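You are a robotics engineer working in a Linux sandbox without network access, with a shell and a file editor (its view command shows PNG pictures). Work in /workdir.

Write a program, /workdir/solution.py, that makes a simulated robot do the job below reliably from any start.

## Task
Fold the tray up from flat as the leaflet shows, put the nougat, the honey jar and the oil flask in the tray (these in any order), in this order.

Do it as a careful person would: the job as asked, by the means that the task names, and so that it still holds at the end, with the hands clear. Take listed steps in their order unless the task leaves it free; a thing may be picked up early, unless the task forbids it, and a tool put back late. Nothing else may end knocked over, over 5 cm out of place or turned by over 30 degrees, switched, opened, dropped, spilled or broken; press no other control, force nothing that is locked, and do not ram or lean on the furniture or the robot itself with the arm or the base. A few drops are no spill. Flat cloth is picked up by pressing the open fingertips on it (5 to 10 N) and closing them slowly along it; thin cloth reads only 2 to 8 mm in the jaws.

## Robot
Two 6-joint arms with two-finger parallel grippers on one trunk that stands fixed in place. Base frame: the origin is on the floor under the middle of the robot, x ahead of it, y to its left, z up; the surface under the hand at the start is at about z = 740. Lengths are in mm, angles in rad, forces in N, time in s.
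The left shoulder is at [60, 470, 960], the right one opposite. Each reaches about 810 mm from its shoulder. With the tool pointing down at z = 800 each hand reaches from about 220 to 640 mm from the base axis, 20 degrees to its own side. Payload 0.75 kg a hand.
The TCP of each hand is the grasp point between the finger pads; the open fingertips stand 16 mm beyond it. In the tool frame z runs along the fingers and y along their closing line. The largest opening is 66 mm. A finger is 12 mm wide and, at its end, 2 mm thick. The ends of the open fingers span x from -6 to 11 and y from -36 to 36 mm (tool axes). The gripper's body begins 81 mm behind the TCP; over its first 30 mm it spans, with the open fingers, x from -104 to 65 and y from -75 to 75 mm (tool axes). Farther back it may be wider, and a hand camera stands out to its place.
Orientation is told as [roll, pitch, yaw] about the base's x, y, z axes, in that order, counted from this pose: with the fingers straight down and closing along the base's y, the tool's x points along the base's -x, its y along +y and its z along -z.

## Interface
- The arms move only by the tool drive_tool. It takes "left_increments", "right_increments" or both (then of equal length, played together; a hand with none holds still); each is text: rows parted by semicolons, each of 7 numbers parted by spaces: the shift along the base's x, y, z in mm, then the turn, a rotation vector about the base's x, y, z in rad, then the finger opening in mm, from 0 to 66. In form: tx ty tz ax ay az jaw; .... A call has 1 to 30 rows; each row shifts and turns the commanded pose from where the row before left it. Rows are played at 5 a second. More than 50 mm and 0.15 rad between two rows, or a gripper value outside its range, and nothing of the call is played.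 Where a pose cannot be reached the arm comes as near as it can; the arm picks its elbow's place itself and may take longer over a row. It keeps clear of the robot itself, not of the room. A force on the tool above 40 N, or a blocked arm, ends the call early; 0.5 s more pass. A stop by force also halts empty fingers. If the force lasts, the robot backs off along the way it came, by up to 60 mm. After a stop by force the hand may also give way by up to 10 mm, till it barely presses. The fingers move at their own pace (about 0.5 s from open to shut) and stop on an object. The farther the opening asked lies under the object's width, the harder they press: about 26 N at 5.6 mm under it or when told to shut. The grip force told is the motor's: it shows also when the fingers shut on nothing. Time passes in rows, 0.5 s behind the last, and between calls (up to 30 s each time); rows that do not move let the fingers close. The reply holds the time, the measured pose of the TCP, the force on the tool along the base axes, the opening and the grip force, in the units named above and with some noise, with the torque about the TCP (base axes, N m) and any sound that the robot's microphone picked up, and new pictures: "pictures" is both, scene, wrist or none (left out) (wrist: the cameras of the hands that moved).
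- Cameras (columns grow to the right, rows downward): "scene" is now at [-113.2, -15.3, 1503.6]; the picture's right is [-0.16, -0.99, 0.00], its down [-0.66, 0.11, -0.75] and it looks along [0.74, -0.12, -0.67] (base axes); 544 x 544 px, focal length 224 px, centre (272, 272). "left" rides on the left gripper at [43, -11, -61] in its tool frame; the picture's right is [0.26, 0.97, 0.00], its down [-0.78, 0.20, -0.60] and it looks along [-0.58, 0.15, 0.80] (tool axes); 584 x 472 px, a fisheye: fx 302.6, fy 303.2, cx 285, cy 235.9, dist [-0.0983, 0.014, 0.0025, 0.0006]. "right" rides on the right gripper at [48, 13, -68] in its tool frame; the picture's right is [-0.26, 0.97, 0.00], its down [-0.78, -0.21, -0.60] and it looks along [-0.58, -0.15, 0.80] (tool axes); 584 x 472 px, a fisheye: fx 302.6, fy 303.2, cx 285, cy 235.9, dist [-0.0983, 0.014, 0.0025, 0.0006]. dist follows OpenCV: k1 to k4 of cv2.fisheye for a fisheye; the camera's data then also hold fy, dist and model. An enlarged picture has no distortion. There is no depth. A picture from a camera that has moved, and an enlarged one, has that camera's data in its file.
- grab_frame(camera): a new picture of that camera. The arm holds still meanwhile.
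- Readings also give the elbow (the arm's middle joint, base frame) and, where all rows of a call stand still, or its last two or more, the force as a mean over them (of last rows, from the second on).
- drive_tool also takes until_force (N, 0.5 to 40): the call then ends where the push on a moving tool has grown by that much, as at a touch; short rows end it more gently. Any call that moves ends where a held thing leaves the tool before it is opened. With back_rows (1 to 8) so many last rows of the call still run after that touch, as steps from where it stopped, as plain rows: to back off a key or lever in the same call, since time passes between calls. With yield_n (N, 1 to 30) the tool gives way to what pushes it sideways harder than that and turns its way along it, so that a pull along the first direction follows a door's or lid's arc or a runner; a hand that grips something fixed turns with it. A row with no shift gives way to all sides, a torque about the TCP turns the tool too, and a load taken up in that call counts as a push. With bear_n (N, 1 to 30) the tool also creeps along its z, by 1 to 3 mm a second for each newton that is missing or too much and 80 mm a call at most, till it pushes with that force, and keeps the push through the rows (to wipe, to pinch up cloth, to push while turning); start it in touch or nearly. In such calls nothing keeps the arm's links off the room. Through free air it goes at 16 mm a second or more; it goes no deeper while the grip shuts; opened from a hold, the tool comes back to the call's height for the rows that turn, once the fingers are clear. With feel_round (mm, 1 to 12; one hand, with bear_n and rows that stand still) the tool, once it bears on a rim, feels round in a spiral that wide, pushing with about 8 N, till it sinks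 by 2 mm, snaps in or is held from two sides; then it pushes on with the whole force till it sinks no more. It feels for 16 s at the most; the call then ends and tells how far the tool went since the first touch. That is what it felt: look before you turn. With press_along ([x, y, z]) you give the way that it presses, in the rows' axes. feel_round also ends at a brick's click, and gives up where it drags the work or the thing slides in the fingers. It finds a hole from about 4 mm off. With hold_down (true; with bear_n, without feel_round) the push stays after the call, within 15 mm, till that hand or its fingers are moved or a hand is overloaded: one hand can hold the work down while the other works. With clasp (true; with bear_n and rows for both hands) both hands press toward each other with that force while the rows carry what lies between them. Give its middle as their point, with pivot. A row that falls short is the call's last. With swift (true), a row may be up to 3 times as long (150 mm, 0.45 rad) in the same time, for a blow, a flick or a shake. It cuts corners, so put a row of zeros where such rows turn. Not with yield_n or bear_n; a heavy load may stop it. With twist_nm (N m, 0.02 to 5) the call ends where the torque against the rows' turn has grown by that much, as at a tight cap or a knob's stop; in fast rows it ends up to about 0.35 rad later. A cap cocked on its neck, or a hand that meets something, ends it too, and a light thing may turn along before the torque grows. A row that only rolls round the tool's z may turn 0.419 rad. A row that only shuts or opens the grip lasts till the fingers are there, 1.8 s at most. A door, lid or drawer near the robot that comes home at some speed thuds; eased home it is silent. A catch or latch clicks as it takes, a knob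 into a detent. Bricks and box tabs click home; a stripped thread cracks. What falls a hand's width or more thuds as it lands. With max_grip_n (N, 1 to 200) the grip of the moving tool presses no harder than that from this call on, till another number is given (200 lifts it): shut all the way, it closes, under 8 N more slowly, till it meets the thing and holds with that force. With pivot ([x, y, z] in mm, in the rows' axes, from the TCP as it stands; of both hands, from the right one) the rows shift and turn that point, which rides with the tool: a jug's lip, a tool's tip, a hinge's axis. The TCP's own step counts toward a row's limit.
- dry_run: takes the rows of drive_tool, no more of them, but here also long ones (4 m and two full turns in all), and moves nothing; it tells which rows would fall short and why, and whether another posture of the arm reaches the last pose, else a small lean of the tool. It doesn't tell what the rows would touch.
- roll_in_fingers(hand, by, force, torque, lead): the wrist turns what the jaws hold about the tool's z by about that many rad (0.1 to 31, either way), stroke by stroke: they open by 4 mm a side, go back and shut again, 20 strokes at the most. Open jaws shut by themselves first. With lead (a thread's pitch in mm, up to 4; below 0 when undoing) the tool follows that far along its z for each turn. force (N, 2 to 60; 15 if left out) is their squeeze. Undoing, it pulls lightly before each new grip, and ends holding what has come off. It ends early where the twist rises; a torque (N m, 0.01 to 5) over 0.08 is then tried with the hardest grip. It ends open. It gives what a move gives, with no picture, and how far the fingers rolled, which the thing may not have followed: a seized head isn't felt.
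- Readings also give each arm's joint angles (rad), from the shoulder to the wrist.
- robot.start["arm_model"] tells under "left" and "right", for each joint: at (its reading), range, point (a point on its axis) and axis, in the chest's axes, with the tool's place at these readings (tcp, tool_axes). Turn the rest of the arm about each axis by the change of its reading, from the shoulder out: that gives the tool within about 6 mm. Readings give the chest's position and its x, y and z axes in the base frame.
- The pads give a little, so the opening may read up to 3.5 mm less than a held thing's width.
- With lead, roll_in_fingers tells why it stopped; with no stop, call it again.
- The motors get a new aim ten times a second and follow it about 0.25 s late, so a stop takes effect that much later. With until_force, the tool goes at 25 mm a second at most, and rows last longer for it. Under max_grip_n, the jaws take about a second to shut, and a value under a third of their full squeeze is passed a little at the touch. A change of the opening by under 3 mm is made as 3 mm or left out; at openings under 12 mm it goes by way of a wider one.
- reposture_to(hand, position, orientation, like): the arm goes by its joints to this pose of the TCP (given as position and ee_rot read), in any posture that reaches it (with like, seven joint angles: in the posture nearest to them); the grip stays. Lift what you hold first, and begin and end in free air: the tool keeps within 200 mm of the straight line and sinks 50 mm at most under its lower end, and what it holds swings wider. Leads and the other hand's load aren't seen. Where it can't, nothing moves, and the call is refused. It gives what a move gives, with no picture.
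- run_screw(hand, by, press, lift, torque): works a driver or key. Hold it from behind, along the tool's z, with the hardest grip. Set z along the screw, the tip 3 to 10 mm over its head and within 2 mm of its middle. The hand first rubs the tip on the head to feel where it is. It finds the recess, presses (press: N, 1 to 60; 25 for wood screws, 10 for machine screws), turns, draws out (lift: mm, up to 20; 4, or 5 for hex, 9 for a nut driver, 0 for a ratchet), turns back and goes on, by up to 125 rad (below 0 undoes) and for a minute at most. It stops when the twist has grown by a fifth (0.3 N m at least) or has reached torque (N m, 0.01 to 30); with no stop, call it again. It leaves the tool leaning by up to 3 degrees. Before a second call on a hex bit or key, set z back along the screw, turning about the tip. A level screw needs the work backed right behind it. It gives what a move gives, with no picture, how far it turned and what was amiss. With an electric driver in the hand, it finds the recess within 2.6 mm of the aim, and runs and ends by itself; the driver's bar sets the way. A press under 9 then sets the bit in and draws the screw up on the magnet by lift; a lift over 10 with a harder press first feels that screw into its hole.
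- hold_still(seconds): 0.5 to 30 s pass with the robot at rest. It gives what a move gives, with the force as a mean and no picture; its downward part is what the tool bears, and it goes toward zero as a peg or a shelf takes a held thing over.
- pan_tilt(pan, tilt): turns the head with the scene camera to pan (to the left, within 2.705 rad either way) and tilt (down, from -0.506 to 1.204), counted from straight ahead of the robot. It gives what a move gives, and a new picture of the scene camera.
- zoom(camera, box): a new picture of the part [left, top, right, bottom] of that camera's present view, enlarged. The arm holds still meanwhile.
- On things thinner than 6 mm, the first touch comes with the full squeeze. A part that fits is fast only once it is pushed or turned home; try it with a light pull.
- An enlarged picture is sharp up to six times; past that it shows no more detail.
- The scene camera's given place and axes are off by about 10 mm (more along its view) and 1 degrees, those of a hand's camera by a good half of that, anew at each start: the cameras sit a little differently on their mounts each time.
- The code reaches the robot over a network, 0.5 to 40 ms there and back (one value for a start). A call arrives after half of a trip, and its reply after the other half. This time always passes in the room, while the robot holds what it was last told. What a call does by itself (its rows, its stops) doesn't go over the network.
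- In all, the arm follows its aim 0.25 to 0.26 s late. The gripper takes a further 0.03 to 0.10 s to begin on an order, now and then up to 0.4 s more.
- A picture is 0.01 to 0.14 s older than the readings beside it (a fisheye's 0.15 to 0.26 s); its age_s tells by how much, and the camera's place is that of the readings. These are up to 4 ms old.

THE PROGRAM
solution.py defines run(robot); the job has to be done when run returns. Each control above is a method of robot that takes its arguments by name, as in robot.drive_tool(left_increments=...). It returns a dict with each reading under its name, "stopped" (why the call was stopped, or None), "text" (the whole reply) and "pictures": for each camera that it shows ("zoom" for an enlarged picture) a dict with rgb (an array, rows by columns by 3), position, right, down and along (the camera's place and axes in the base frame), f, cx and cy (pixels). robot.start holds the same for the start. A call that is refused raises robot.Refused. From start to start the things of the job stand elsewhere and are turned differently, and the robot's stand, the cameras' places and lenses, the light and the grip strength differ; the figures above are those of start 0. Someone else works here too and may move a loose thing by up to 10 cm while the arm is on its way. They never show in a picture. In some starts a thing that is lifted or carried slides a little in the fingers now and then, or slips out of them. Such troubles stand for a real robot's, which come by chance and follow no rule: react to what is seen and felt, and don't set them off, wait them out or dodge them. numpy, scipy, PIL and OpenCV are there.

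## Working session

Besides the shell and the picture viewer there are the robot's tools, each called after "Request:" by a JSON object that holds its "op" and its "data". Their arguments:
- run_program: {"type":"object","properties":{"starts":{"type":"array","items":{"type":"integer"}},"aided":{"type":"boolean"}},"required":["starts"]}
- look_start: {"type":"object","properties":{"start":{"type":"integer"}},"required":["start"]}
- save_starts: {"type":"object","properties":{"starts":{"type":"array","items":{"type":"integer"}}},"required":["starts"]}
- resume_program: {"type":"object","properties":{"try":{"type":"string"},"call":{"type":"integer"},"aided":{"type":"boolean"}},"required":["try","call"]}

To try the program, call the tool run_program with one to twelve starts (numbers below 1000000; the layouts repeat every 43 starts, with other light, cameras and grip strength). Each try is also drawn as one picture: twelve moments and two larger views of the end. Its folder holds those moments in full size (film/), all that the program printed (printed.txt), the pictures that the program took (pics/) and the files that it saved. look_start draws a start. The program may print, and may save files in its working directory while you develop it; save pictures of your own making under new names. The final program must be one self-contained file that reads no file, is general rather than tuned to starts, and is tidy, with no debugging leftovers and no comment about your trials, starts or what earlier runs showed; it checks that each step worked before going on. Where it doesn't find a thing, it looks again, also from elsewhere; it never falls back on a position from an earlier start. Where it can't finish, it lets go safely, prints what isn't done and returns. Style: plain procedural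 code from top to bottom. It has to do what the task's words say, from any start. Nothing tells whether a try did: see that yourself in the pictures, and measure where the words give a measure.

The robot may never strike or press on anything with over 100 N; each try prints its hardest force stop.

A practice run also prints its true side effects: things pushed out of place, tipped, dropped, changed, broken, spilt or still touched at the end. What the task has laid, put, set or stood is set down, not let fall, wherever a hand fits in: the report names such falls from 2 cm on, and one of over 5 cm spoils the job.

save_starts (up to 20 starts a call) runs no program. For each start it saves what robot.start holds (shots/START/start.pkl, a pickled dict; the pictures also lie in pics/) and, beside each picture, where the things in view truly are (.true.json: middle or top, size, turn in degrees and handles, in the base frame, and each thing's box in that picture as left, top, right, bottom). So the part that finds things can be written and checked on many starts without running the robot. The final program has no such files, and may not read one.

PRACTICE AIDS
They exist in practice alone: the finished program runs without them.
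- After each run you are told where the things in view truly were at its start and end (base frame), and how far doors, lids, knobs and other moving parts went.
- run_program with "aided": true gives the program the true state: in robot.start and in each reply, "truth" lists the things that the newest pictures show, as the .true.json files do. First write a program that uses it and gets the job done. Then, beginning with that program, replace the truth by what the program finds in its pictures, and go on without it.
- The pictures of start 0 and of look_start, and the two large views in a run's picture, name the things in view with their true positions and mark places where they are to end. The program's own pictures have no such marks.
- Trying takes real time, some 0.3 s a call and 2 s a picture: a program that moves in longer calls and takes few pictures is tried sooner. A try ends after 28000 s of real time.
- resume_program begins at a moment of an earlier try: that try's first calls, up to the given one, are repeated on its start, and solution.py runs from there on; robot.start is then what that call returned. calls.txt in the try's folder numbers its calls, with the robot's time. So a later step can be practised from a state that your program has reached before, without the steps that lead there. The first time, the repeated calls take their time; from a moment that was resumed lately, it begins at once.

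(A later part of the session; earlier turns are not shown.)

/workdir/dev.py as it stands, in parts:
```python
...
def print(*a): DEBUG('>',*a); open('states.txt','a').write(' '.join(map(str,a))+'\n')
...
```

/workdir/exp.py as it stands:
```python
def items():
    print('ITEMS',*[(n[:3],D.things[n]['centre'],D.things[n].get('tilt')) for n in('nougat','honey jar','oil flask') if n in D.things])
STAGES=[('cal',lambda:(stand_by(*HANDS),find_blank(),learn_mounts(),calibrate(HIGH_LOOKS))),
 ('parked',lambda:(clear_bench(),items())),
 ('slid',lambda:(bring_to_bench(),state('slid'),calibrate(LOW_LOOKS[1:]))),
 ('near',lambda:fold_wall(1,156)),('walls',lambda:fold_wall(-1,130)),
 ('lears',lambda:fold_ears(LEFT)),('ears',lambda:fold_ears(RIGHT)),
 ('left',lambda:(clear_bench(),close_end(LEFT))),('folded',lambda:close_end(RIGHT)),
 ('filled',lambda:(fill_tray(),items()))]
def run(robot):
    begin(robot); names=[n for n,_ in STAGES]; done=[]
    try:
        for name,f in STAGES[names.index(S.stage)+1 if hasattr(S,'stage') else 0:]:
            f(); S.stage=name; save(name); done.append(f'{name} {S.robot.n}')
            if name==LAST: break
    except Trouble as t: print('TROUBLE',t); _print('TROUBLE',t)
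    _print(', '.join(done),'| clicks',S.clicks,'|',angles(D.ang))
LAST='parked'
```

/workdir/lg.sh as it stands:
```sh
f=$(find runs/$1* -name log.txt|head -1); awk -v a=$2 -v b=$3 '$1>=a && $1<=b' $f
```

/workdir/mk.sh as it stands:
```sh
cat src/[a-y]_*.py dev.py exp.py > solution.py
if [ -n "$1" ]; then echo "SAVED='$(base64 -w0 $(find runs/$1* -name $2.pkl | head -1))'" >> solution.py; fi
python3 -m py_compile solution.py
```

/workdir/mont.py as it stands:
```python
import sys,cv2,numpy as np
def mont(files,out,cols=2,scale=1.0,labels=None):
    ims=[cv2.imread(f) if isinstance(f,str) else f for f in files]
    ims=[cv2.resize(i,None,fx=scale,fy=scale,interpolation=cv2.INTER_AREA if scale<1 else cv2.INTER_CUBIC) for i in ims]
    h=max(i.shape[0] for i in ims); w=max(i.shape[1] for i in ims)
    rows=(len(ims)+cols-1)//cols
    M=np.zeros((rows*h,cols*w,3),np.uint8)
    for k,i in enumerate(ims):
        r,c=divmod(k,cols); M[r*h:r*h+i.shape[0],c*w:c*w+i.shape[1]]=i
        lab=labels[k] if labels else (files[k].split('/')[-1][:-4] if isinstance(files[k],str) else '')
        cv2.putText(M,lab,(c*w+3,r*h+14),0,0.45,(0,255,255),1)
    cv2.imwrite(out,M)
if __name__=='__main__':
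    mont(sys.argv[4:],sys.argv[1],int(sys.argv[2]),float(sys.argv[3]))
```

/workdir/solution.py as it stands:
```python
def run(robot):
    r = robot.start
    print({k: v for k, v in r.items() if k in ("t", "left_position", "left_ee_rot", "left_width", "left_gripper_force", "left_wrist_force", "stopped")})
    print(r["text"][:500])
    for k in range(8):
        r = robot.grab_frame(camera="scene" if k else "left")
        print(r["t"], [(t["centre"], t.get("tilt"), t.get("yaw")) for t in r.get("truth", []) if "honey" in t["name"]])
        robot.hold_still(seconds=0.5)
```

Request:
{"op": "resume_program", "data": {"try": "102_start60", "call": 78, "aided": true}}

```text
start 60: the program crashed; ended at 100 s after 1 calls; force stops 0; side effects: wg honey broken; spilled 64 ml or g; something was spilt; picture: runs/104_start60/film.png
truly, at the start (base frame, mm): tray middle [493.0, -35.0, 741.0], turned -81.0 degrees; nougat middle [569.0, 284.0, 756.0], turned 102.0 degrees; tray inside top [497.0, -34.0, 743.0], turned -81.0 degrees; honey jar middle [395.0, 232.0, 772.0], turned -172.0 degrees; oil flask middle [534.0, -334.0, 803.0], turned -11.0 degrees; tray front wall middle [401.0, -50.0, 741.0], turned to 0.0 degrees (shut 90.0, open 0.0); tray right front ear middle [425.0, -192.0, 741.0], turned to 0.0 degrees (shut 90.0, open 0.0); tray left front ear middle [379.0, 93.0, 741.0], turned to 0.0 degrees (shut 90.0, open 0.0); tray left inner wall middle [460.0, 167.0, 741.0], turned to 0.0 degrees (shut 90.0, open 0.0); tray left wall top middle [464.0, 138.0, 741.0], turned to 0.0 degrees (shut 90.0, open 0.0); tray left outer wall middle [469.0, 108.0, 741.0], turned to 0.0 degrees (shut 90.0, open 0.0); tray right outer wall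 middle [516.0, -178.0, 741.0], turned to 0.0 degrees (shut 90.0, open 0.0); tray right wall top middle [521.0, -207.0, 741.0], turned to 0.0 degrees (shut 90.0, open 0.0); tray right inner wall middle [526.0, -236.0, 741.0], turned to 0.0 degrees (shut 90.0, open 0.0); tray left back ear middle [560.0, 123.0, 741.0], turned to 0.0 degrees (shut 90.0, open 0.0); tray back wall middle [585.0, -20.0, 741.0], turned to 0.0 degrees (shut 90.0, open 0.0)
truly, at the end (base frame, mm): tray middle [493.0, -35.0, 741.0], turned -81.0 degrees; nougat middle [569.0, 284.0, 756.0], turned 102.0 degrees; tray inside top [497.0, -34.0, 743.0], turned -81.0 degrees; honey jar middle [515.0, 482.0, 766.0], turned 67.0 degrees; oil flask middle [533.0, -494.0, 803.0], turned -26.0 degrees; tray left inner wall middle [460.0, 167.0, 741.0], turned to 0.0 degrees (shut 90.0, open 0.0); tray left wall top middle [464.0, 138.0, 741.0], turned to 0.0 degrees (shut 90.0, open 0.0); tray left outer wall middle [469.0, 108.0, 741.0], turned to 0.0 degrees (shut 90.0, open 0.0); tray left front ear middle [379.0, 93.0, 741.0], turned to 0.0 degrees (shut 90.0, open 0.0); tray left back ear middle [560.0, 123.0, 741.0], turned to 0.0 degrees (shut 90.0, open 0.0); tray front wall middle [401.0, -50.0, 741.0], turned to 0.0 degrees (shut 90.0, open 0.0); tray back wall middle [585.0, -20.0, 741.0], turned to 0.0 degrees (shut 90.0, open 0.0); tray right front ear middle [425.0, -192.0, 741.0], turned to 0.0 degrees (shut 90.0, open 0.0)
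truly, parts that move: tray front wall turns from 90 (shut) to 0 (open) degrees: 0 at the start, 0 to 0 on the way, 0 at the end; tray right front ear turns from 90 (shut) to 0 (open) degrees: 0 at the start, 0 to 0 on the way, 0 at the end; tray left front ear turns from 90 (shut) to 0 (open) degrees: 0 at the start, 0 to 0 on the way, 0 at the end; tray left inner wall turns from 90 (shut) to 0 (open) degrees: 0 at the start, 0 to 0 on the way, 0 at the end; tray left wall top turns from 90 (shut) to 0 (open) degrees: 0 at the start, 0 to 0 on the way, 0 at the end; tray left outer wall turns from 90 (shut) to 0 (open) degrees: 0 at the start, 0 to 0 on the way, 0 at the end; tray right outer wall turns from 90 (shut) to 0 (open) degrees: 0 at the start, 0 to 0 on the way, 0 at the end; tray right wall top turns from 90 (shut) to 0 (open) degrees: 0 at the start, 0 to 0 on the way, 0 at the end
{'stopped': 'stopped in row 8 (left hand): the held thing left the tool; the commanded pose is now the measured one', 't': 99.5, 'left_position': [399.6, 330.3, 822.6], 'left_ee_rot': [-0.047, -0.181, -0.314], 'left_wrist_force': [0.5, 0.0, 1.0], 'left_width': 0.0, 'left_gripper_force': 11.8}
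t: 99.5
left_position: [399.6, 330.3, 822.6]
left_ee_rot: [-0.047, -0.181, -0.314]
left_wrist_force: [0.5, 0.0, 1.0]
left_ft_torque: [0.08, 0.13, -0.03]
left_width: 0.0
left_gripper_force: 11.8
left_joint angles: [0.37, 0.23, 0.0, 2.162, 0.07, 0.567, -0.005]
left_elbow: [178.2, 423.9, 1239.0]
right_position: [333.0, -243.4, 1163.1]
right_ee_rot: [-0.004, 0.026, 0.005]
right_wrist_force: [0.3, 0.0, 0.0]
right_ft_torque: [0.03, -0.09, 0.01]
right_width: 66.0
right_gripper_force: 0.0
right_joint an
Traceback (most recent call last):
  File "solution.py", line 7, in run
    print(r["t"], [(t["centre"], t.get("tilt"), t.get("yaw")) for t in r.get("truth", []) if "honey" in t["name"]])
          ~^^^^^
KeyError: 't'
```

Request:
{"op": "resume_program", "data": {"try": "102_start60", "call": 77, "aided": true}}

```text
start 60: the program crashed; ended at 97 s after 1 calls; force stops 0; side effects: wg honey is still touched; picture: runs/105_start60/film.png
truly, at the start (base frame, mm): tray middle [493.0, -35.0, 741.0], turned -81.0 degrees; nougat middle [569.0, 284.0, 756.0], turned 102.0 degrees; tray inside top [497.0, -34.0, 743.0], turned -81.0 degrees; honey jar middle [395.0, 232.0, 772.0], turned -172.0 degrees; oil flask middle [534.0, -334.0, 803.0], turned -11.0 degrees; tray front wall middle [401.0, -50.0, 741.0], turned to 0.0 degrees (shut 90.0, open 0.0); tray right front ear middle [425.0, -192.0, 741.0], turned to 0.0 degrees (shut 90.0, open 0.0); tray left front ear middle [379.0, 93.0, 741.0], turned to 0.0 degrees (shut 90.0, open 0.0); tray left inner wall middle [460.0, 167.0, 741.0], turned to 0.0 degrees (shut 90.0, open 0.0); tray left wall top middle [464.0, 138.0, 741.0], turned to 0.0 degrees (shut 90.0, open 0.0); tray left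 outer wall middle [469.0, 108.0, 741.0], turned to 0.0 degrees (shut 90.0, open 0.0); tray right outer wall middle [516.0, -178.0, 741.0], turned to 0.0 degrees (shut 90.0, open 0.0); tray right wall top middle [521.0, -207.0, 741.0], turned to 0.0 degrees (shut 90.0, open 0.0); tray right inner wall middle [526.0, -236.0, 741.0], turned to 0.0 degrees (shut 90.0, open 0.0); tray left back ear middle [560.0, 123.0, 741.0], turned to 0.0 degrees (shut 90.0, open 0.0); tray back wall middle [585.0, -20.0, 741.0], turned to 0.0 degrees (shut 90.0, open 0.0)
truly, at the end (base frame, mm): tray middle [493.0, -35.0, 741.0], turned -81.0 degrees; nougat middle [569.0, 284.0, 756.0], turned 102.0 degrees; tray inside top [497.0, -34.0, 743.0], turned -81.0 degrees; honey jar middle [398.0, 230.0, 800.0], turned -173.0 degrees; oil flask middle [533.0, -494.0, 803.0], turned -26.0 degrees; tray left inner wall middle [460.0, 167.0, 741.0], turned to 0.0 degrees (shut 90.0, open 0.0); tray left wall top middle [464.0, 138.0, 741.0], turned to 0.0 degrees (shut 90.0, open 0.0); tray left front ear middle [379.0, 93.0, 741.0], turned to 0.0 degrees (shut 90.0, open 0.0); tray left outer wall middle [469.0, 108.0, 741.0], turned to 0.0 degrees (shut 90.0, open 0.0); tray left back ear middle [560.0, 123.0, 741.0], turned to 0.0 degrees (shut 90.0, open 0.0); tray front wall middle [401.0, -50.0, 741.0], turned to 0.0 degrees (shut 90.0, open 0.0); tray back wall middle [585.0, -20.0, 741.0], turned to 0.0 degrees (shut 90.0, open 0.0); tray right front ear middle [425.0, -192.0, 741.0], turned to 0.0 degrees (shut 90.0, open 0.0); tray right outer wall middle [516.0, -178.0, 741.0], turned to 0.0 degrees (shut 90.0, open 0.0)
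truly, parts that move: tray front wall turns from 90 (shut) to 0 (open) degrees: 0 at the start, 0 to 0 on the way, 0 at the end; tray right front ear turns from 90 (shut) to 0 (open) degrees: 0 at the start, 0 to 0 on the way, 0 at the end; tray left front ear turns from 90 (shut) to 0 (open) degrees: 0 at the start, 0 to 0 on the way, 0 at the end; tray left inner wall turns from 90 (shut) to 0 (open) degrees: 0 at the start, 0 to 0 on the way, 0 at the end; tray left wall top turns from 90 (shut) to 0 (open) degrees: 0 at the start, 0 to 0 on the way, 0 at the end; tray left outer wall turns from 90 (shut) to 0 (open) degrees: 0 at the start, 0 to 0 on the way, 0 at the end; tray right outer wall turns from 90 (shut) to 0 (open) degrees: 0 at the start, 0 to 0 on the way, 0 at the end; tray right wall top turns from 90 (shut) to 0 (open) degrees: 0 at the start, 0 to 0 on the way, 0 at the end
{'stopped': None, 't': 96.7, 'left_position': [398.4, 236.4, 815.3], 'left_ee_rot': [-0.046, -0.162, -0.52], 'left_wrist_force': [5.0, -2.8, -4.4], 'left_width': 51.0, 'left_gripper_force': 21.3}
t: 96.7
left_position: [398.4, 236.4, 815.3]
left_ee_rot: [-0.046, -0.162, -0.52]
left_wrist_force: [5.0, -2.8, -4.4]
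left_ft_torque: [0.09, 0.12, -0.02]
left_width: 51.0
left_gripper_force: 21.3
left_joint angles: [0.586, 0.361, 0.0, 1.974, 0.058, 0.644, 0.019]
left_elbow: [195.2, 379.9, 1220.0]
right_position: [333.0, -243.4, 1163.2]
right_ee_rot: [-0.004, 0.026, 0.005]
right_wrist_force: [-0.7, -1.0, -0.9]
right_ft_torque: [0.01, -0.07, 0.01]
right_width: 66.0
right_gripper_force: 0.0
right_j
Traceback (most recent call last):
  File "solution.py", line 7, in run
    print(r["t"], [(t["centre"], t.get("tilt"), t.get("yaw")) for t in r.get("truth", []) if "honey" in t["name"]])
          ~^^^^^
KeyError: 't'
```

```bash
cd /workdir && grep -l "set False" runs/*/log.txt | while read f; do echo "== $f"; n=$(grep -n "set False" $f | cut -d: -f1); for k in $n; do sed -n "$((k-6)),$((k+12))p" $f | grep -E "swing|carry|stand_down|set False|took|spot (honey|oil|nou)|left the" | cut -c1-150 | tail -7; echo; done; done | head -120; echo; grep -h "set True" runs/09*/log.txt runs/10*/log.txt | wc -l
```

```text
== runs/075_start23/log.txt
806 swing r n18 aim 367 -219 82 err -11.2 -82.6 -0.9 rot 0.3 0.2 -17.9 F 0 0 0 | 0 0 2 jaw 0 0.6 0 STOP
807 > set False #807 t1049 tip [-296   32   81] F [ 0 -1  2] w 0.6  | tray 382 -3 90 
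813 spot nougat scene 0.46 [384.  60.] 88 [np.float64(0.46), np.float64(0.45)]
813 spot honey jar scene 0.58 [390. -16.] 0 [np.float64(0.57), np.float64(0.58), np.float64(0.58)]
813 spot oil flask scene 0.1 [ 324. -328.] 0 [np.float64(0.09), np.float64(0.1), np.float64(0.09)]
813 spot oil flask scene 0 None 0 []
816 spot oil flask left 0.23 [ 366. -215.] 0 [np.float64(0.22), np.float64(0.1), np.float64(0.22)]

== runs/076_start23/log.txt
805 >   # 805 row 4 (right hand): the held thing left the tool; the commanded pose is no
805 swing r n8 aim 368 -219 146 err -1.5 0.6 -41.8 rot 0.0 0.0 -0.0 F 0 0 0 | -1 0 1 jaw 0 0.0 3 STOP
806 > set False #806 t1055 tip [-212   21  104] F [0 1 1] w 0.0  | tray 386 5 90 
812 spot nougat scene {'score': 0.41, 'lying': 0.0, 'turn': 88.0, 'at': [386.0, 64.0]} [0.41, 0.0]
812 spot honey jar scene {'score': 0.59, 'lying': 0.0, 'turn': 0.0, 'at': [390.0, -12.0]} [0.59, 0.62]
812 spot oil flask scene {'score': 0.49, 'lying': 1.0, 'turn': 78.0, 'at': [378.0, -196.0]} [0.14, 0.49]
813 swing r n24 aim 378 -196 185 err 0.4 -1.6 -5.0 rot -1.4 0.9 0.0 F 0 0 0 | -4 -4 0 jaw 66 65.7 0 

== runs/077_start23/log.txt
804 swing r n20 aim 368 -219 70 err -28.6 -236.9 -0.2 rot 0.5 -0.1 -52.5 F 0 0 0 | 0 0 0 jaw 0 41.4 0 STOP
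805 > set False #805 t1050 tip [-450   51   70] F [0 0 0] w 41.4  | tray 385 -4 90 
811 spot nougat scene {'score': 0.45, 'lying': 0.0, 'turn': 88.0, 'at': [386.0, 58.0]} [0.45, 0.0]
811 spot honey jar scene {'score': 0.6, 'lying': 0.0, 'turn': 0.0, 'at': [390.0, -16.0]} [0.6, 0.63]
811 spot oil flask scene {'score': 0.7, 'lying': 0.0, 'turn': 0.0, 'at': [338.0, -456.0]} [0.7, 0.68]
812 swing r n12 aim 338 -456 185 err -1.8 1.4 1.2 rot 0.5 1.0 0.5 F 0 0 0 | 0 0 2 jaw 66 66.0 0 
815 spot oil flask right {'score': 0.69, 'lying': 0.0, 'turn': 0.0, 'at': [338.0, -456.0]} [0.63, 0.36]


74
```

```bash
cd /workdir && P=runs/102_start59/pics; python3 mont.py tmp/m.png 3 0.8 $P/330_left.png $P/399_right.png $P/405_right.png $P/426_right.png $P/436_left.png $P/457_left.png; grep -n grab_frame runs/102_start59/calls.txt | sed -n 24,40p | tr '\n' ';'
```

```text
181:181 228.6 s grab_frame;183:183 229.7 s grab_frame;186:186 234.9 s grab_frame;188:188 236.0 s grab_frame;191:191 238.7 s grab_frame;193:193 239.8 s grab_frame;196:196 243.7 s grab_frame;198:198 244.7 s grab_frame;257:257 316.8 s grab_frame;263:263 322.6 s grab_frame;289:289 356.5 s grab_frame;292:292 360.1 s grab_frame;294:294 361.2 s grab_frame;357:357 438.5 s grab_frame;363:363 444.1 s grab_frame;383:383 472.7 s grab_frame;392:392 487.8 s grab_frame;
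```

View /workdir/tmp/m.png

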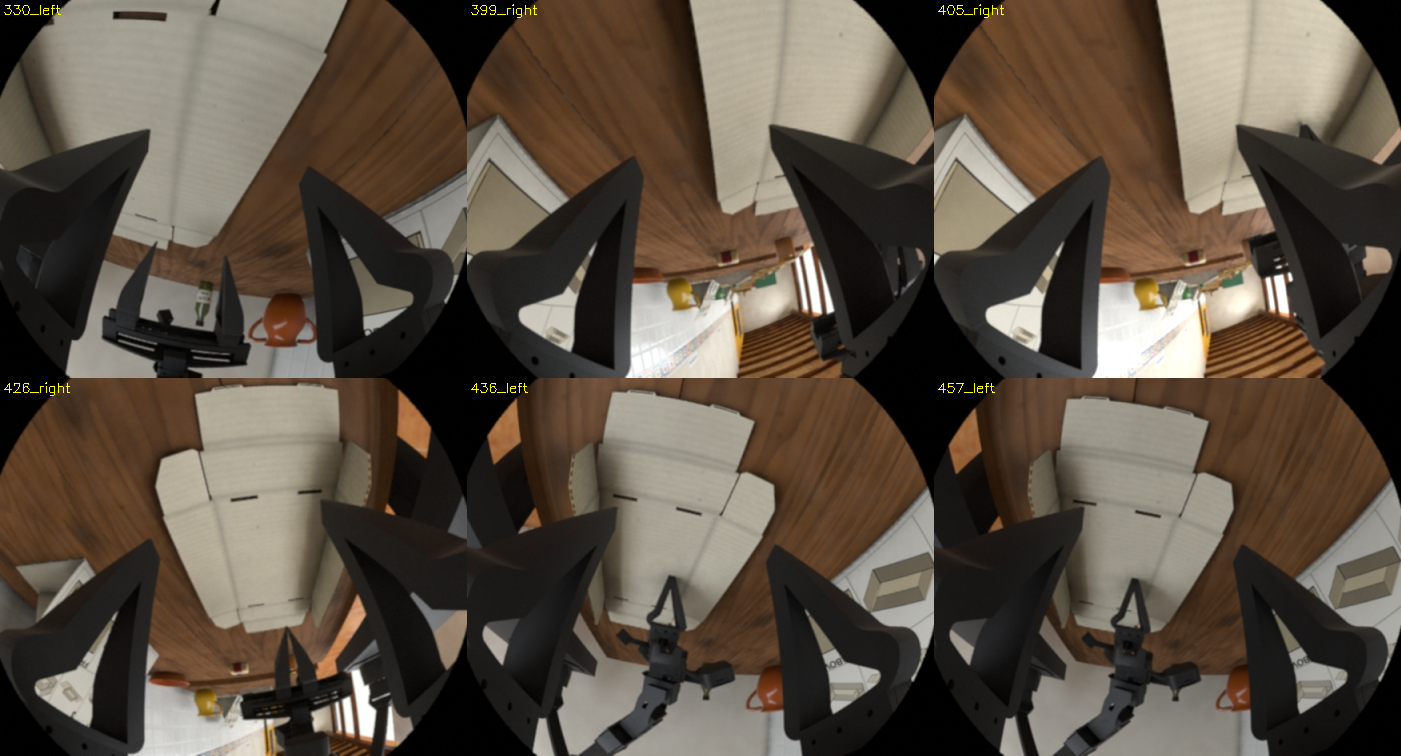

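```bash
cd /workdir && sed -i "s/^LAST=.*/LAST='walls'/" exp.py && sh mk.sh && cat runs/102_start59/pics/426_right.json; cat fin.sh final.py | head -60
```

```text
{"position": [376.1, -279.0, 943.3], "right": [-0.9694, 0.2381, 0.0593], "down": [0.1928, 0.5894, 0.7845], "along": [0.1518, 0.772, -0.6173], "f": 302.6, "cx": 285.0, "cy": 235.9, "fy": 303.2, "dist": [-0.0983, 0.014, 0.0025, 0.0006], "model": "fisheye", "age_s": 0.192}cat src/[a-y]_*.py | grep -vE "^ +(state\(|DEBUG\(|print\('wall')" > solution.py
python3 -m py_compile solution.py && cp solution.py final.py
"""Fold a roll-end card tray from its flat blank and stand the nougat, the honey jar and the oil flask in it.

Lengths are in mm. The tray's frame has u along its length (to the robot's left), v across it (toward the robot)
and z up from the table. One running estimate holds the arms' joint offsets, the cameras' mounts, the tray's place
and the angles of its twelve creases; every look at the tray's outline refines it.
"""
import re
from types import SimpleNamespace

import cv2
import numpy as np
from scipy.spatial.transform import Rotation

LEFT, RIGHT = "left", "right"
HANDS = (LEFT, RIGHT)
SIDE = {LEFT: 1, RIGHT: -1}
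OTHER = {LEFT: RIGHT, RIGHT: LEFT}
TABLE_Z = 740.0
TABLE = (np.array([0, 0, TABLE_Z]), np.eye(3))
DOWN = np.diag([-1.0, 1.0, -1.0])
OPEN = 66.0
TIP = np.array([2.5, 0.0, 16.0])
CORNER = np.array([7.65, 0.0, 16.0])

S = SimpleNamespace()


class Trouble(Exception):
    """A step did not work and could not be put right."""


# ---------------------------------------------------------------- geometry

def spin(vector):
    angle = np.linalg.norm(vector)
    x, y, z = np.asarray(vector, float) / (angle + 1e-12)
    k = np.array([[0, -z, y], [z, 0, -x], [-y, x, 0]])
    return np.eye(3) + np.sin(angle) * k + (1 - np.cos(angle)) * k @ k


def spin_of(matrix):
    return Rotation.from_matrix(matrix).as_rotvec()


def about(axis, degrees):
    return spin(np.eye(3)[axis] * np.radians(degrees))


def orthonormal(matrix):
    u, _, v = np.linalg.svd(matrix)
    return u @ v


def unit(vector):
    vector = np.asarray(vector, float)
    return vector / (np.linalg.norm(vector, axis=-1, keepdims=True) + 1e-9)
```

Request:
{"op": "run_program", "data": {"starts": [59], "aided": true}}

```text
start 59: the program ran to its end; ended at 444 s after 359 calls; force stops 0; side effects: none; picture: runs/106_start59/film.png
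truly, at the start (base frame, mm): tray middle [358.0, 61.0, 741.0], turned -55.0 degrees; nougat middle [484.0, 404.0, 756.0], turned 76.0 degrees; tray inside top [362.0, 64.0, 743.0], turned -55.0 degrees; honey jar middle [408.0, 332.0, 772.0], turned -174.0 degrees; oil flask middle [557.0, -170.0, 803.0], turned -139.0 degrees; tray right front ear middle [367.0, -110.0, 741.0], turned to 0.0 degrees (shut 90.0, open 0.0); tray front wall middle [282.0, 8.0, 741.0], turned to 0.0 degrees (shut 90.0, open 0.0); tray right outer wall middle [442.0, -57.0, 741.0], turned to 0.0 degrees (shut 90.0, open 0.0); tray right wall top middle [459.0, -81.0, 741.0], turned to 0.0 degrees (shut 90.0, open 0.0); tray right inner wall middle [476.0, -105.0, 741.0], turned to 0.0 degrees (shut 90.0, open 0.0); tray right back ear middle [517.0, -4.0, 741.0], turned to 0.0 degrees (shut 90.0, open 0.0); tray back wall middle [434.0, 115.0, 741.0], turned to 0.0 degrees (shut 90.0, open 0.0); tray left back ear middle [350.0, 232.0, 741.0], turned to 0.0 degrees (shut 90.0, open 0.0); tray left front ear middle [200.0, 126.0, 741.0], turned to 0.0 degrees (shut 90.0, open 0.0); tray left outer wall middle [275.0, 180.0, 741.0], turned to 0.0 degrees (shut 90.0, open 0.0); tray left inner wall middle [240.0, 228.0, 741.0], turned to 0.0 degrees (shut 90.0, open 0.0)
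truly, at the end (base frame, mm): tray middle [382.0, -1.0, 741.0], turned -89.0 degrees; nougat middle [515.0, 490.0, 756.0], turned 1.0 degrees; tray inside top [386.0, -1.0, 743.0], turned -89.0 degrees; honey jar middle [356.0, 489.0, 772.0], turned -159.0 degrees; oil flask middle [561.0, -492.0, 803.0], turned -169.0 degrees; tray front wall middle [313.0, -3.0, 768.0], turned to 83.8 degrees (shut 90.0, open 0.0); tray back wall middle [456.0, 1.0, 767.0], turned to 73.4 degrees (shut 90.0, open 0.0); tray left front ear middle [307.0, 142.0, 766.0], turned to -3.1 degrees (shut 90.0, open 0.0); tray right inner wall middle [387.0, -205.0, 742.0], turned to -0.0 degrees (shut 90.0, open 0.0); tray right wall top middle [386.0, -176.0, 742.0], turned to 0.1 degrees (shut 90.0, open 0.0); tray left outer wall middle [378.0, 144.0, 742.0], turned to 0.1 degrees (shut 90.0, open 0.0); tray right back ear middle [459.0, -144.0, 766.0], turned to 0.0 degrees (shut 90.0, open 0.0); tray right front ear middle [315.0, -147.0, 766.0], turned to -3.1 degrees (shut 90.0, open 0.0); tray right outer wall middle [386.0, -146.0, 742.0], turned to 0.3 degrees (shut 90.0, open 0.0); tray left back ear middle [452.0, 145.0, 766.0], turned to 0.0 degrees (shut 90.0, open 0.0); tray left wall top middle [378.0, 174.0, 742.0], turned to 0.2 degrees (shut 90.0, open 0.0)
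truly, parts that move: tray right front ear turns from 90 (shut) to 0 (open) degrees: 0 at the start, -15.8 to 0 on the way, -3.1 at the end; tray front wall turns from 90 (shut) to 0 (open) degrees: 0 at the start, 0 to 141.9 on the way, 83.8 at the end; tray right outer wall turns from 90 (shut) to 0 (open) degrees: 0 at the start, 0 to 0.3 on the way, 0.3 at the end; tray right wall top turns from 90 (shut) to 0 (open) degrees: 0 at the start, 0 to 0.1 on the way, 0.1 at the end; tray right inner wall turns from 90 (shut) to 0 (open) degrees: 0 at the start, 0 to 0 on the way, -0 at the end; tray right back ear turns from 90 (shut) to 0 (open) degrees: 0 at the start, 0 to 0 on the way, 0 at the end; tray back wall turns from 90 (shut) to 0 (open) degrees: 0 at the start, 0 to 128 on the way, 73.4 at the end; tray left back ear turns from 90 (shut) to 0 (open) degrees: 0 at the start, 0 to 0 on the way, 0 at the end
cal 25, parked 120, slid 167, near 261, walls 359 | clicks 0 | N=84 F=73 LN=-3 RN=-3
```

```bash
cd /workdir && sed -n 355,386p runs/102_start59/calls.txt | tr '\n' ';'; cat > solution.py <<'EOF'
import pickle
def run(robot):
    r = robot.start
    print({k: v for k, v in r.items() if k in ("t", "right_position", "right_width", "right_wrist_force", "left_position", "left_wrist_force", "stopped")})
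    robot.zoom(camera="scene", box=[170, 190, 420, 370])
    robot.grab_frame(camera="right")
    r = robot.grab_frame(camera="scene")
    print([(t["name"], t["centre"], t.get("yaw"), t.get("tilt"), t.get("now")) for t in r.get("truth", []) if t["name"] in ("tray", "tray back wall", "tray front wall")])
EOF
```

```text
355 437.4 s drive_tool;356 438.4 s hold_still;357 438.5 s grab_frame;358 439.9 s drive_tool;359 441.6 s drive_tool;360 442.3 s drive_tool;361 443.1 s drive_tool;362 444.1 s hold_still;363 444.1 s grab_frame;364 445.7 s drive_tool;365 446.4 s drive_tool;366 447.2 s drive_tool;367 448.0 s drive_tool;368 449.2 s drive_tool;369 450.3 s drive_tool;370 451.7 s drive_tool;371 452.8 s drive_tool;372 453.9 s drive_tool;373 454.9 s drive_tool;374 455.8 s drive_tool;375 456.5 s drive_tool;376 457.2 s drive_tool;377 463.8 s hold_still;378 466.1 s drive_tool;379 467.6 s drive_tool;380 469.5 s drive_tool;381 471.7 s drive_tool;382 472.7 s hold_still;383 472.7 s grab_frame;384 475.4 s drive_tool;385 479.7 s drive_tool;386 481.2 s drive_tool;
```

Request:
{"op": "resume_program", "data": {"try": "102_start59", "call": 363, "aided": true}}

```text
start 59: the program ran to its end; ended at 444 s after 3 calls; force stops 1, the hardest at 42 N; side effects: wg tray is still touched; picture: runs/107_start59/film.png
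truly, at the start (base frame, mm): tray middle [358.0, 61.0, 741.0], turned -55.0 degrees; nougat middle [484.0, 404.0, 756.0], turned 76.0 degrees; tray inside top [362.0, 64.0, 743.0], turned -55.0 degrees; honey jar middle [408.0, 332.0, 772.0], turned -174.0 degrees; oil flask middle [557.0, -170.0, 803.0], turned -139.0 degrees; tray right front ear middle [367.0, -110.0, 741.0], turned to 0.0 degrees (shut 90.0, open 0.0); tray front wall middle [282.0, 8.0, 741.0], turned to 0.0 degrees (shut 90.0, open 0.0); tray right outer wall middle [442.0, -57.0, 741.0], turned to 0.0 degrees (shut 90.0, open 0.0); tray right wall top middle [459.0, -81.0, 741.0], turned to 0.0 degrees (shut 90.0, open 0.0); tray right inner wall middle [476.0, -105.0, 741.0], turned to 0.0 degrees (shut 90.0, open 0.0); tray right back ear middle [517.0, -4.0, 741.0], turned to 0.0 degrees (shut 90.0, open 0.0); tray back wall middle [434.0, 115.0, 741.0], turned to 0.0 degrees (shut 90.0, open 0.0); tray left back ear middle [350.0, 232.0, 741.0], turned to 0.0 degrees (shut 90.0, open 0.0); tray left front ear middle [200.0, 126.0, 741.0], turned to 0.0 degrees (shut 90.0, open 0.0); tray left outer wall middle [275.0, 180.0, 741.0], turned to 0.0 degrees (shut 90.0, open 0.0); tray left inner wall middle [240.0, 228.0, 741.0], turned to 0.0 degrees (shut 90.0, open 0.0)
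truly, at the end (base frame, mm): tray middle [363.0, -15.0, 741.0], turned -95.0 degrees; nougat middle [517.0, 490.0, 756.0], turned 0.0 degrees; tray inside top [367.0, -16.0, 743.0], turned -95.0 degrees; honey jar middle [358.0, 490.0, 772.0], turned -159.0 degrees; oil flask middle [559.0, -492.0, 803.0], turned -169.0 degrees; tray front wall middle [294.0, -9.0, 768.0], turned to 85.1 degrees (shut 90.0, open 0.0); tray back wall middle [454.0, -24.0, 749.0], turned to 17.2 degrees (shut 90.0, open 0.0); tray left outer wall middle [376.0, 129.0, 742.0], turned to 0.8 degrees (shut 90.0, open 0.0); tray right back ear middle [440.0, -168.0, 749.0], turned to -0.1 degrees (shut 90.0, open 0.0); tray left front ear middle [303.0, 135.0, 766.0], turned to -8.7 degrees (shut 90.0, open 0.0); tray left wall top middle [379.0, 159.0, 742.0], turned to 0.2 degrees (shut 90.0, open 0.0); tray left back ear middle [466.0, 120.0, 749.0], turned to -0.1 degrees (shut 90.0, open 0.0); tray right outer wall middle [349.0, -160.0, 742.0], turned to 0.0 degrees (shut 90.0, open 0.0); tray left inner wall middle [381.0, 188.0, 743.0], turned to -0.0 degrees (shut 90.0, open 0.0); tray right front ear middle [277.0, -152.0, 766.0], turned to -8.7 degrees (shut 90.0, open 0.0); tray right wall top middle [347.0, -189.0, 742.0], turned to 0.1 degrees (shut 90.0, open 0.0)
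truly, parts that move: tray right front ear turns from 90 (shut) to 0 (open) degrees: 0 at the start, -21.1 to 0 on the way, -8.7 at the end; tray front wall turns from 90 (shut) to 0 (open) degrees: 0 at the start, 0 to 143.7 on the way, 85.1 at the end; tray right outer wall turns from 90 (shut) to 0 (open) degrees: 0 at the start, 0 to 0.4 on the way, 0 at the end; tray right wall top turns from 90 (shut) to 0 (open) degrees: 0 at the start, 0 to 0.1 on the way, 0.1 at the end; tray right inner wall turns from 90 (shut) to 0 (open) degrees: 0 at the start, 0 to 0 on the way, -0 at the end; tray right back ear turns from 90 (shut) to 0 (open) degrees: 0 at the start, -0.1 to 0 on the way, -0.1 at the end; tray back wall turns from 90 (shut) to 0 (open) degrees: 0 at the start, 0 to 40.4 on the way, 17.2 at the end; tray left back ear turns from 90 (shut) to 0 (open) degrees: 0 at the start, -0.1 to 0 on the way, -0.1 at the end
{'stopped': None, 't': 444.1, 'left_position': [368.2, 15.5, 763.3], 'left_wrist_force': [4.9, -5.2, 22.9], 'right_position': [482.4, -83.2, 822.5], 'right_wrist_force': [-4.0, -1.9, 0.7], 'right_width': 51.0}
[('tray', [363.0, -15.0, 741.0], -95.0, 0, None), ('tray front wall', [294.0, -9.0, 768.0], None, None, 85.1), ('tray back wall', [454.0, -24.0, 749.0], None, None, 17.2)]
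```

Request:
{"op": "resume_program", "data": {"try": "102_start59", "call": 382, "aided": true}}

```text
start 59: the program ran to its end; ended at 473 s after 3 calls; force stops 0; side effects: none; picture: runs/108_start59/film.png
truly, at the start (base frame, mm): tray middle [358.0, 61.0, 741.0], turned -55.0 degrees; nougat middle [484.0, 404.0, 756.0], turned 76.0 degrees; tray inside top [362.0, 64.0, 743.0], turned -55.0 degrees; honey jar middle [408.0, 332.0, 772.0], turned -174.0 degrees; oil flask middle [557.0, -170.0, 803.0], turned -139.0 degrees; tray right front ear middle [367.0, -110.0, 741.0], turned to 0.0 degrees (shut 90.0, open 0.0); tray front wall middle [282.0, 8.0, 741.0], turned to 0.0 degrees (shut 90.0, open 0.0); tray right outer wall middle [442.0, -57.0, 741.0], turned to 0.0 degrees (shut 90.0, open 0.0); tray right wall top middle [459.0, -81.0, 741.0], turned to 0.0 degrees (shut 90.0, open 0.0); tray right inner wall middle [476.0, -105.0, 741.0], turned to 0.0 degrees (shut 90.0, open 0.0); tray right back ear middle [517.0, -4.0, 741.0], turned to 0.0 degrees (shut 90.0, open 0.0); tray back wall middle [434.0, 115.0, 741.0], turned to 0.0 degrees (shut 90.0, open 0.0); tray left back ear middle [350.0, 232.0, 741.0], turned to 0.0 degrees (shut 90.0, open 0.0); tray left front ear middle [200.0, 126.0, 741.0], turned to 0.0 degrees (shut 90.0, open 0.0); tray left outer wall middle [275.0, 180.0, 741.0], turned to 0.0 degrees (shut 90.0, open 0.0); tray left inner wall middle [240.0, 228.0, 741.0], turned to 0.0 degrees (shut 90.0, open 0.0)
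truly, at the end (base frame, mm): tray middle [362.0, -13.0, 741.0], turned -95.0 degrees; nougat middle [517.0, 490.0, 756.0], turned 0.0 degrees; tray inside top [366.0, -14.0, 743.0], turned -95.0 degrees; honey jar middle [358.0, 490.0, 772.0], turned -159.0 degrees; oil flask middle [559.0, -492.0, 803.0], turned -169.0 degrees; tray front wall middle [294.0, -7.0, 768.0], turned to 85.1 degrees (shut 90.0, open 0.0); tray back wall middle [454.0, -22.0, 748.0], turned to 13.8 degrees (shut 90.0, open 0.0); tray left outer wall middle [375.0, 131.0, 742.0], turned to 0.8 degrees (shut 90.0, open 0.0); tray right inner wall middle [344.0, -217.0, 742.0], turned to -0.0 degrees (shut 90.0, open 0.0); tray left front ear middle [303.0, 137.0, 766.0], turned to -8.7 degrees (shut 90.0, open 0.0); tray right wall top middle [346.0, -188.0, 742.0], turned to 0.1 degrees (shut 90.0, open 0.0); tray right back ear middle [440.0, -166.0, 748.0], turned to 0.0 degrees (shut 90.0, open 0.0); tray right outer wall middle [349.0, -158.0, 742.0], turned to 0.0 degrees (shut 90.0, open 0.0); tray left back ear middle [466.0, 122.0, 748.0], turned to 0.0 degrees (shut 90.0, open 0.0); tray left wall top middle [378.0, 161.0, 742.0], turned to 0.2 degrees (shut 90.0, open 0.0); tray right front ear middle [276.0, -150.0, 766.0], turned to -8.7 degrees (shut 90.0, open 0.0)
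truly, parts that move: tray right front ear turns from 90 (shut) to 0 (open) degrees: 0 at the start, -8.7 to 0 on the way, -8.7 at the end; tray front wall turns from 90 (shut) to 0 (open) degrees: 0 at the start, 0 to 85.1 on the way, 85.1 at the end; tray right outer wall turns from 90 (shut) to 0 (open) degrees: 0 at the start, 0 to 0 on the way, 0 at the end; tray right wall top turns from 90 (shut) to 0 (open) degrees: 0 at the start, 0 to 0.1 on the way, 0.1 at the end; tray right inner wall turns from 90 (shut) to 0 (open) degrees: 0 at the start, 0 to 0 on the way, -0 at the end; tray right back ear turns from 90 (shut) to 0 (open) degrees: 0 at the start, -0.1 to 0 on the way, 0 at the end; tray back wall turns from 90 (shut) to 0 (open) degrees: 0 at the start, 0 to 17.2 on the way, 13.8 at the end; tray left back ear turns from 90 (shut) to 0 (open) degrees: 0 at the start, -0.1 to 0 on the way, 0 at the end
{'stopped': None, 't': 472.7, 'left_position': [369.2, 16.2, 844.2], 'left_wrist_force': [0.6, -0.2, -3.2], 'right_position': [388.8, -214.7, 891.1], 'right_wrist_force': [5.3, 3.5, -2.4], 'right_width': 66.0}
[('tray', [362.0, -13.0, 741.0], -95.0, 0, None), ('tray front wall', [294.0, -7.0, 768.0], None, None, 85.1), ('tray back wall', [454.0, -22.0, 748.0], None, None, 13.8)]
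```

```bash
cd /workdir && sed -n 294,357p runs/102_start59/calls.txt | awk '{printf "%s:%s%s ", $1, $2, ($4=="drive_tool"?"":"("$4")")}'; echo; sh lg.sh 106_start59 296 335 | cut -c1-150
```

```text
294:361.2(grab_frame) 295:362.4 296:363.2 297:363.9 298:365.1 299:365.8 300:367.1 301:367.8 302:368.5 303:369.2 304:370.6 305:371.3 306:372.0 307:373.2 308:373.9 309:375.6 310:376.7 311:377.5 312:378.2 313:378.9 314:380.2 315:380.9 316:382.1 317:383.8 318:385.4 319:386.4 320:387.3 321:388.6 322:389.7 323:390.4 324:391.2 325:392.5 326:393.3 327:394.5 328:395.2 329:396.9 330:397.8 331:399.3 332:400.7 333:402.5 334:403.4 335:404.8 336:409.4(hold_still) 337:411.1 338:412.0 339:412.9 340:414.1 341:415.8 342:417.5 343:420.9 344:422.6 345:423.3 346:424.5 347:425.3 348:426.2 349:427.6 350:428.8 351:430.7 352:432.3 353:433.3 354:435.2 355:437.4 356:438.4(hold_still) 357:438.5(grab_frame) 
296 ease_off l n2 aim 71 -89 7 err 0.5 -0.7 0.6 rot -0.0 0.1 0.1 F 0 0 -2 -0 -0 -1| -3 -2 2 jaw 53 57.6 4 
297 ease_off l n2 aim 71 -89 7 err 2.4 -2.5 0.6 rot -0.1 0.1 0.4 F 0 0 0 | -3 -5 3 jaw 62 61.4 0 
298 loosen_wall r n2 aim -75 -57 3 err -0.1 0.6 0.3 rot 0.5 -0.1 -1.6 F 0 0 -25 7 -8 -15| 3 -5 26 jaw 54 61.2 11 
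299 loosen_wall l n4 aim 75 -57 8 err 1.2 0.3 0.9 rot -0.5 0.4 -0.1 F 0 0 0 | 5 7 1 jaw 66 66.0 0 
300 nip l n3 aim 76 -57 2 err -0.9 -0.4 0.2 rot 0.4 -0.1 0.0 F 0 0 -8 0 0 0| 1 -0 13 jaw 66 66.0 0 
301 nip l n1 aim 75 -57 2 err 0.1 0.1 0.0 rot 0.4 -0.1 0.6 F 0 0 -25 0 0 10| 0 1 17 jaw 66 65.8 0 
302 nip l n1 aim 75 -57 2 err 0.1 0.0 -0.0 rot 0.5 -0.2 0.7 F 0 0 -25 0 0 4| 2 4 23 jaw 66 65.8 0 
303 nip l n4 aim 75 -55 2 err -0.0 -0.1 0.3 rot 0.4 -0.2 0.1 F 0 0 -25 0 0 2| -3 -5 17 jaw 61 61.7 0 
304 nip l n1 aim 75 -55 2 err -0.0 0.1 0.3 rot 0.3 -0.2 0.4 F 0 0 -25 0 0 -4| -3 -3 22 jaw 61 61.5 0 
305 nip l n1 aim 75 -55 2 err 0.1 0.1 0.3 rot 0.3 -0.2 0.4 F 0 0 -25 0 0 -7| -4 -5 24 jaw 61 61.4 0 
306 nip l n3 aim 76 -57 2 err 0.2 1.2 0.3 rot 1.3 -0.3 1.4 F 0 0 -25 -0 -0 -8| -5 -6 28 jaw 57 59.2 6 
307 nip l n1 aim 76 -58 2 err 0.2 1.2 0.2 rot 1.0 -0.2 1.4 F 0 0 -25 -1 -1 -6| -5 -6 26 jaw 57 59.2 6 
308 nip l n6 aim 76 -58 2 err 0.2 1.3 0.3 rot 1.0 -0.4 1.4 F 0 0 -25 -1 -2 -5| 0 2 22 jaw 54 59.0 13 
309 nip l n1 aim 76 -58 2 err 0.2 1.3 0.3 rot 1.0 -0.4 1.4 F 0 0 -25 -1 -2 -7| -4 -5 26 jaw 54 59.0 12 
310 rock l n2 aim 76 -57 2 err -0.2 0.2 -0.1 rot 0.8 0.1 1.5 F -0 2 -25 -1 -2 -5| -8 -10 23 jaw 46 58.7 11 
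310 rock r n2 aim -75 -57 3 err -0.1 0.3 -0.0 rot 0.0 -0.2 -1.6 F -0 2 -25 7 -8 -17| 3 -4 26 jaw 46 60.7 12 
311 rock l n2 aim 76 -57 2 err -0.1 0.2 -0.0 rot 1.1 0.1 1.5 F -0 2 -25 -3 -4 -7| -4 -6 26 jaw 46 58.5 10 
311 rock r n2 aim -75 -57 3 err 0.1 -0.1 0.3 rot 0.4 -0.5 -1.6 F -0 2 -25 7 -8 -16| 5 -6 26 jaw 46 60.4 11 
312 rock l n2 aim 75 -57 2 err 0.3 -0.6 -0.2 rot 0.9 0.2 1.2 F -0 2 -25 -3 -4 -7| -4 -9 24 jaw 46 56.6 13 
312 rock r n2 aim -75 -57 3 err -0.7 -0.2 -0.3 rot 0.0 -0.4 -1.0 F -0 2 -25 7 -8 -15| 5 -5 23 jaw 46 58.7 8 
313 rock l n2 aim 76 -59 2 err -0.1 -0.7 -0.1 rot 0.8 0.2 0.9 F -0 2 -25 -4 -5 -7| -3 -6 26 jaw 46 54.7 12 
313 rock r n2 aim -76 -58 3 err -1.1 -1.0 -0.3 rot -0.4 -0.3 -0.2 F -0 2 -25 7 -8 -16| 8 -10 21 jaw 46 56.3 11 
314 rock l n2 aim 76 -60 2 err 0.4 -0.2 0.0 rot 0.6 0.1 0.5 F -0 2 -25 -4 -5 -7| -6 -8 17 jaw 46 52.7 10 
314 rock r n2 aim -77 -60 3 err -2.1 -2.4 -0.5 rot -1.4 0.2 1.4 F -0 2 -25 9 -10 -20| 7 -11 21 jaw 46 49.5 7 
315 rock l n2 aim 76 -61 3 err -0.0 -0.8 -0.4 rot 0.7 0.1 0.5 F -0 2 -25 -5 -6 -13| -7 -9 28 jaw 46 51.7 13 
315 rock r n2 aim -79 -66 4 err 1.2 -0.1 -0.3 rot -0.4 -0.4 0.7 F -0 2 -25 11 -12 -23| 6 -7 27 jaw 46 49.1 11 
317 loosen_wall r n2 aim -78 -66 4 err 0.0 0.1 -0.0 rot -0.0 -0.1 0.2 F 0 0 -16 7 -8 -15| 4 -2 23 jaw 46 49.1 11 
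318 ease_off l n2 aim 73 -87 15 err -0.0 -0.5 0.7 rot 0.4 -0.3 -0.1 F 0 0 -2 -0 -0 -1| -0 -1 4 jaw 46 47.8 8 
319 ease_off l n2 aim 73 -87 15 err 0.0 0.3 0.2 rot 0.8 -0.5 -0.5 F 0 0 0 | 2 1 3 jaw 52 51.3 0 
320 let_go l n3 aim 73 -87 18 err 0.7 -3.1 0.5 rot 0.2 -0.2 -0.3 F 0 0 0 | -4 -6 -3 jaw 66 65.8 0 
321 let_go l n6 aim 95 -87 29 err -1.5 3.4 -3.8 rot 0.7 -0.5 -0.2 F 0 0 0 | -6 -6 -4 jaw 66 66.0 0 
322 rise l n6 aim 93 -84 100 err -0.3 -2.2 0.4 rot -0.1 -0.0 -0.0 F 0 0 0 | 0 -0 -5 jaw 66 66.0 0 
322 > left off #322 t392  F=39 | tray 382 -1 92 
323 hold_down l n10 aim 20 20 14 err -2.6 -0.6 7.7 rot -0.5 0.3 0.6 F 0 0 0 | 3 2 2 jaw 0 15.0 0 
324 hold_down l n6 aim 17 19 2 err -0.7 -4.3 4.4 rot -1.3 0.5 -0.3 F 0 0 -6 0 0 0| 6 5 12 jaw 0 0.0 6 
325 hold_down l n1 aim 17 15 6 err 2.4 -0.1 -3.7 rot -0.1 -0.2 0.1 F 0 0 -20 1 1 8| -1 -3 13 jaw 0 0.0 6 
326 hold_down l n1 aim 17 15 6 err 2.5 -0.0 -3.7 rot -0.3 -0.4 0.2 F 0 0 -20 1 1 2| -3 -2 18 jaw 0 0.0 6 
327 ease_off r n2 aim -73 -87 17 err 0.0 0.0 0.1 rot 0.1 -0.0 0.2 F 0 0 -2 1 -1 -2| 2 -2 6 jaw 46 49.1 11 
328 ease_off r n2 aim -73 -87 17 err -1.7 -1.3 0.4 rot -0.3 0.2 0.1 F 0 0 0 | 3 -4 2 jaw 53 52.7 0 
329 let_go r n3 aim -73 -87 20 err -2.9 -2.0 0.8 rot 0.0 0.4 0.1 F 0 0 0 | 2 -2 -4 jaw 66 65.6 0 
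330 let_go r n6 aim -95 -87 31 err 2.7 0.6 3.1 rot -0.2 -0.3 0.3 F 0 0 0 | 5 -6 -4 jaw 66 65.6 0 
331 rise r n6 aim -92 -86 100 err 2.1 -3.0 4.0 rot -0.1 -0.1 0.1 F 0 0 0 | 1 -0 -4 jaw 66 65.6 0 
332 rise l n7 aim 15 15 90 err 1.6 -1.1 -7.2 rot -0.1 -0.7 0.4 F 0 0 0 | -1 -1 -4 jaw 0 0.0 6 
332 > loose True #332 t407  F=19 | tray 382 -1 91 
333 raise_wall r n6 aim -75 -126 75 err 0.5 -2.3 5.5 rot -0.6 -0.3 -1.2 F 0 0 0 | -4 7 2 jaw 52 53.7 0 
335 learn right 79 [-3.2 -2.1  0. ] [ 0.   0.  -0.3] [ 0.  2.  0. -0.  0. -0.  0.  0.  0.  0.  0.  0.]
```

Request:
{"op": "resume_program", "data": {"try": "102_start59", "call": 329, "aided": true}}

```text
start 59: the program ran to its end; ended at 397 s after 3 calls; force stops 0; side effects: wg tray is still touched; wg tray back is still touched; picture: runs/109_start59/film.png
truly, at the start (base frame, mm): tray middle [358.0, 61.0, 741.0], turned -55.0 degrees; nougat middle [484.0, 404.0, 756.0], turned 76.0 degrees; tray inside top [362.0, 64.0, 743.0], turned -55.0 degrees; honey jar middle [408.0, 332.0, 772.0], turned -174.0 degrees; oil flask middle [557.0, -170.0, 803.0], turned -139.0 degrees; tray right front ear middle [367.0, -110.0, 741.0], turned to 0.0 degrees (shut 90.0, open 0.0); tray front wall middle [282.0, 8.0, 741.0], turned to 0.0 degrees (shut 90.0, open 0.0); tray right outer wall middle [442.0, -57.0, 741.0], turned to 0.0 degrees (shut 90.0, open 0.0); tray right wall top middle [459.0, -81.0, 741.0], turned to 0.0 degrees (shut 90.0, open 0.0); tray right inner wall middle [476.0, -105.0, 741.0], turned to 0.0 degrees (shut 90.0, open 0.0); tray right back ear middle [517.0, -4.0, 741.0], turned to 0.0 degrees (shut 90.0, open 0.0); tray back wall middle [434.0, 115.0, 741.0], turned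 to 0.0 degrees (shut 90.0, open 0.0); tray left back ear middle [350.0, 232.0, 741.0], turned to 0.0 degrees (shut 90.0, open 0.0); tray left front ear middle [200.0, 126.0, 741.0], turned to 0.0 degrees (shut 90.0, open 0.0); tray left outer wall middle [275.0, 180.0, 741.0], turned to 0.0 degrees (shut 90.0, open 0.0); tray left inner wall middle [240.0, 228.0, 741.0], turned to 0.0 degrees (shut 90.0, open 0.0)
truly, at the end (base frame, mm): tray middle [381.0, -5.0, 741.0], turned -89.0 degrees; nougat middle [517.0, 490.0, 756.0], turned 0.0 degrees; tray inside top [385.0, -5.0, 743.0], turned -89.0 degrees; honey jar middle [358.0, 490.0, 772.0], turned -159.0 degrees; oil flask middle [559.0, -492.0, 803.0], turned -169.0 degrees; tray left back ear middle [469.0, 141.0, 747.0], turned to 0.0 degrees (shut 90.0, open 0.0); tray right back ear middle [476.0, -147.0, 747.0], turned to 0.0 degrees (shut 90.0, open 0.0); tray back wall middle [474.0, -3.0, 747.0], turned to 12.9 degrees (shut 90.0, open 0.0); tray left outer wall middle [378.0, 140.0, 742.0], turned to 0.1 degrees (shut 90.0, open 0.0); tray right outer wall middle [385.0, -150.0, 742.0], turned to 0.1 degrees (shut 90.0, open 0.0); tray left wall top middle [377.0, 170.0, 742.0], turned to 0.3 degrees (shut 90.0, open 0.0); tray right wall top middle [386.0, -180.0, 742.0], turned to 0.1 degrees (shut 90.0, open 0.0); tray left inner wall middle [376.0, 199.0, 742.0], turned to -0.0 degrees (shut 90.0, open 0.0); tray right inner wall middle [386.0, -209.0, 742.0], turned to -0.0 degrees (shut 90.0, open 0.0); tray front wall middle [313.0, -7.0, 768.0], turned to 85.3 degrees (shut 90.0, open 0.0); tray left front ear middle [305.0, 137.0, 766.0], turned to -8.7 degrees (shut 90.0, open 0.0)
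truly, parts that move: tray right front ear turns from 90 (shut) to 0 (open) degrees: 0 at the start, -21.1 to 0 on the way, -8.7 at the end; tray front wall turns from 90 (shut) to 0 (open) degrees: 0 at the start, 0 to 143.7 on the way, 85.3 at the end; tray right outer wall turns from 90 (shut) to 0 (open) degrees: 0 at the start, 0 to 0.4 on the way, 0.1 at the end; tray right wall top turns from 90 (shut) to 0 (open) degrees: 0 at the start, 0 to 0.1 on the way, 0.1 at the end; tray right inner wall turns from 90 (shut) to 0 (open) degrees: 0 at the start, 0 to 0 on the way, -0 at the end; tray right back ear turns from 90 (shut) to 0 (open) degrees: 0 at the start, 0 to 0 on the way, 0 at the end; tray back wall turns from 90 (shut) to 0 (open) degrees: 0 at the start, 0 to 12.9 on the way, 12.9 at the end; tray left back ear turns from 90 (shut) to 0 (open) degrees: 0 at the start, 0 to 0 on the way, 0 at the end
{'stopped': None, 't': 396.9, 'left_position': [469.6, 73.9, 761.9], 'left_wrist_force': [2.0, -1.6, 25.8], 'right_position': [472.1, -78.4, 762.0], 'right_wrist_force': [5.7, 5.1, 24.8], 'right_width': 58.7}
[('tray', [381.0, -5.0, 741.0], -89.0, 0, None), ('tray back wall', [474.0, -3.0, 747.0], None, None, 12.9), ('tray front wall', [313.0, -7.0, 768.0], None, None, 85.3)]
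```

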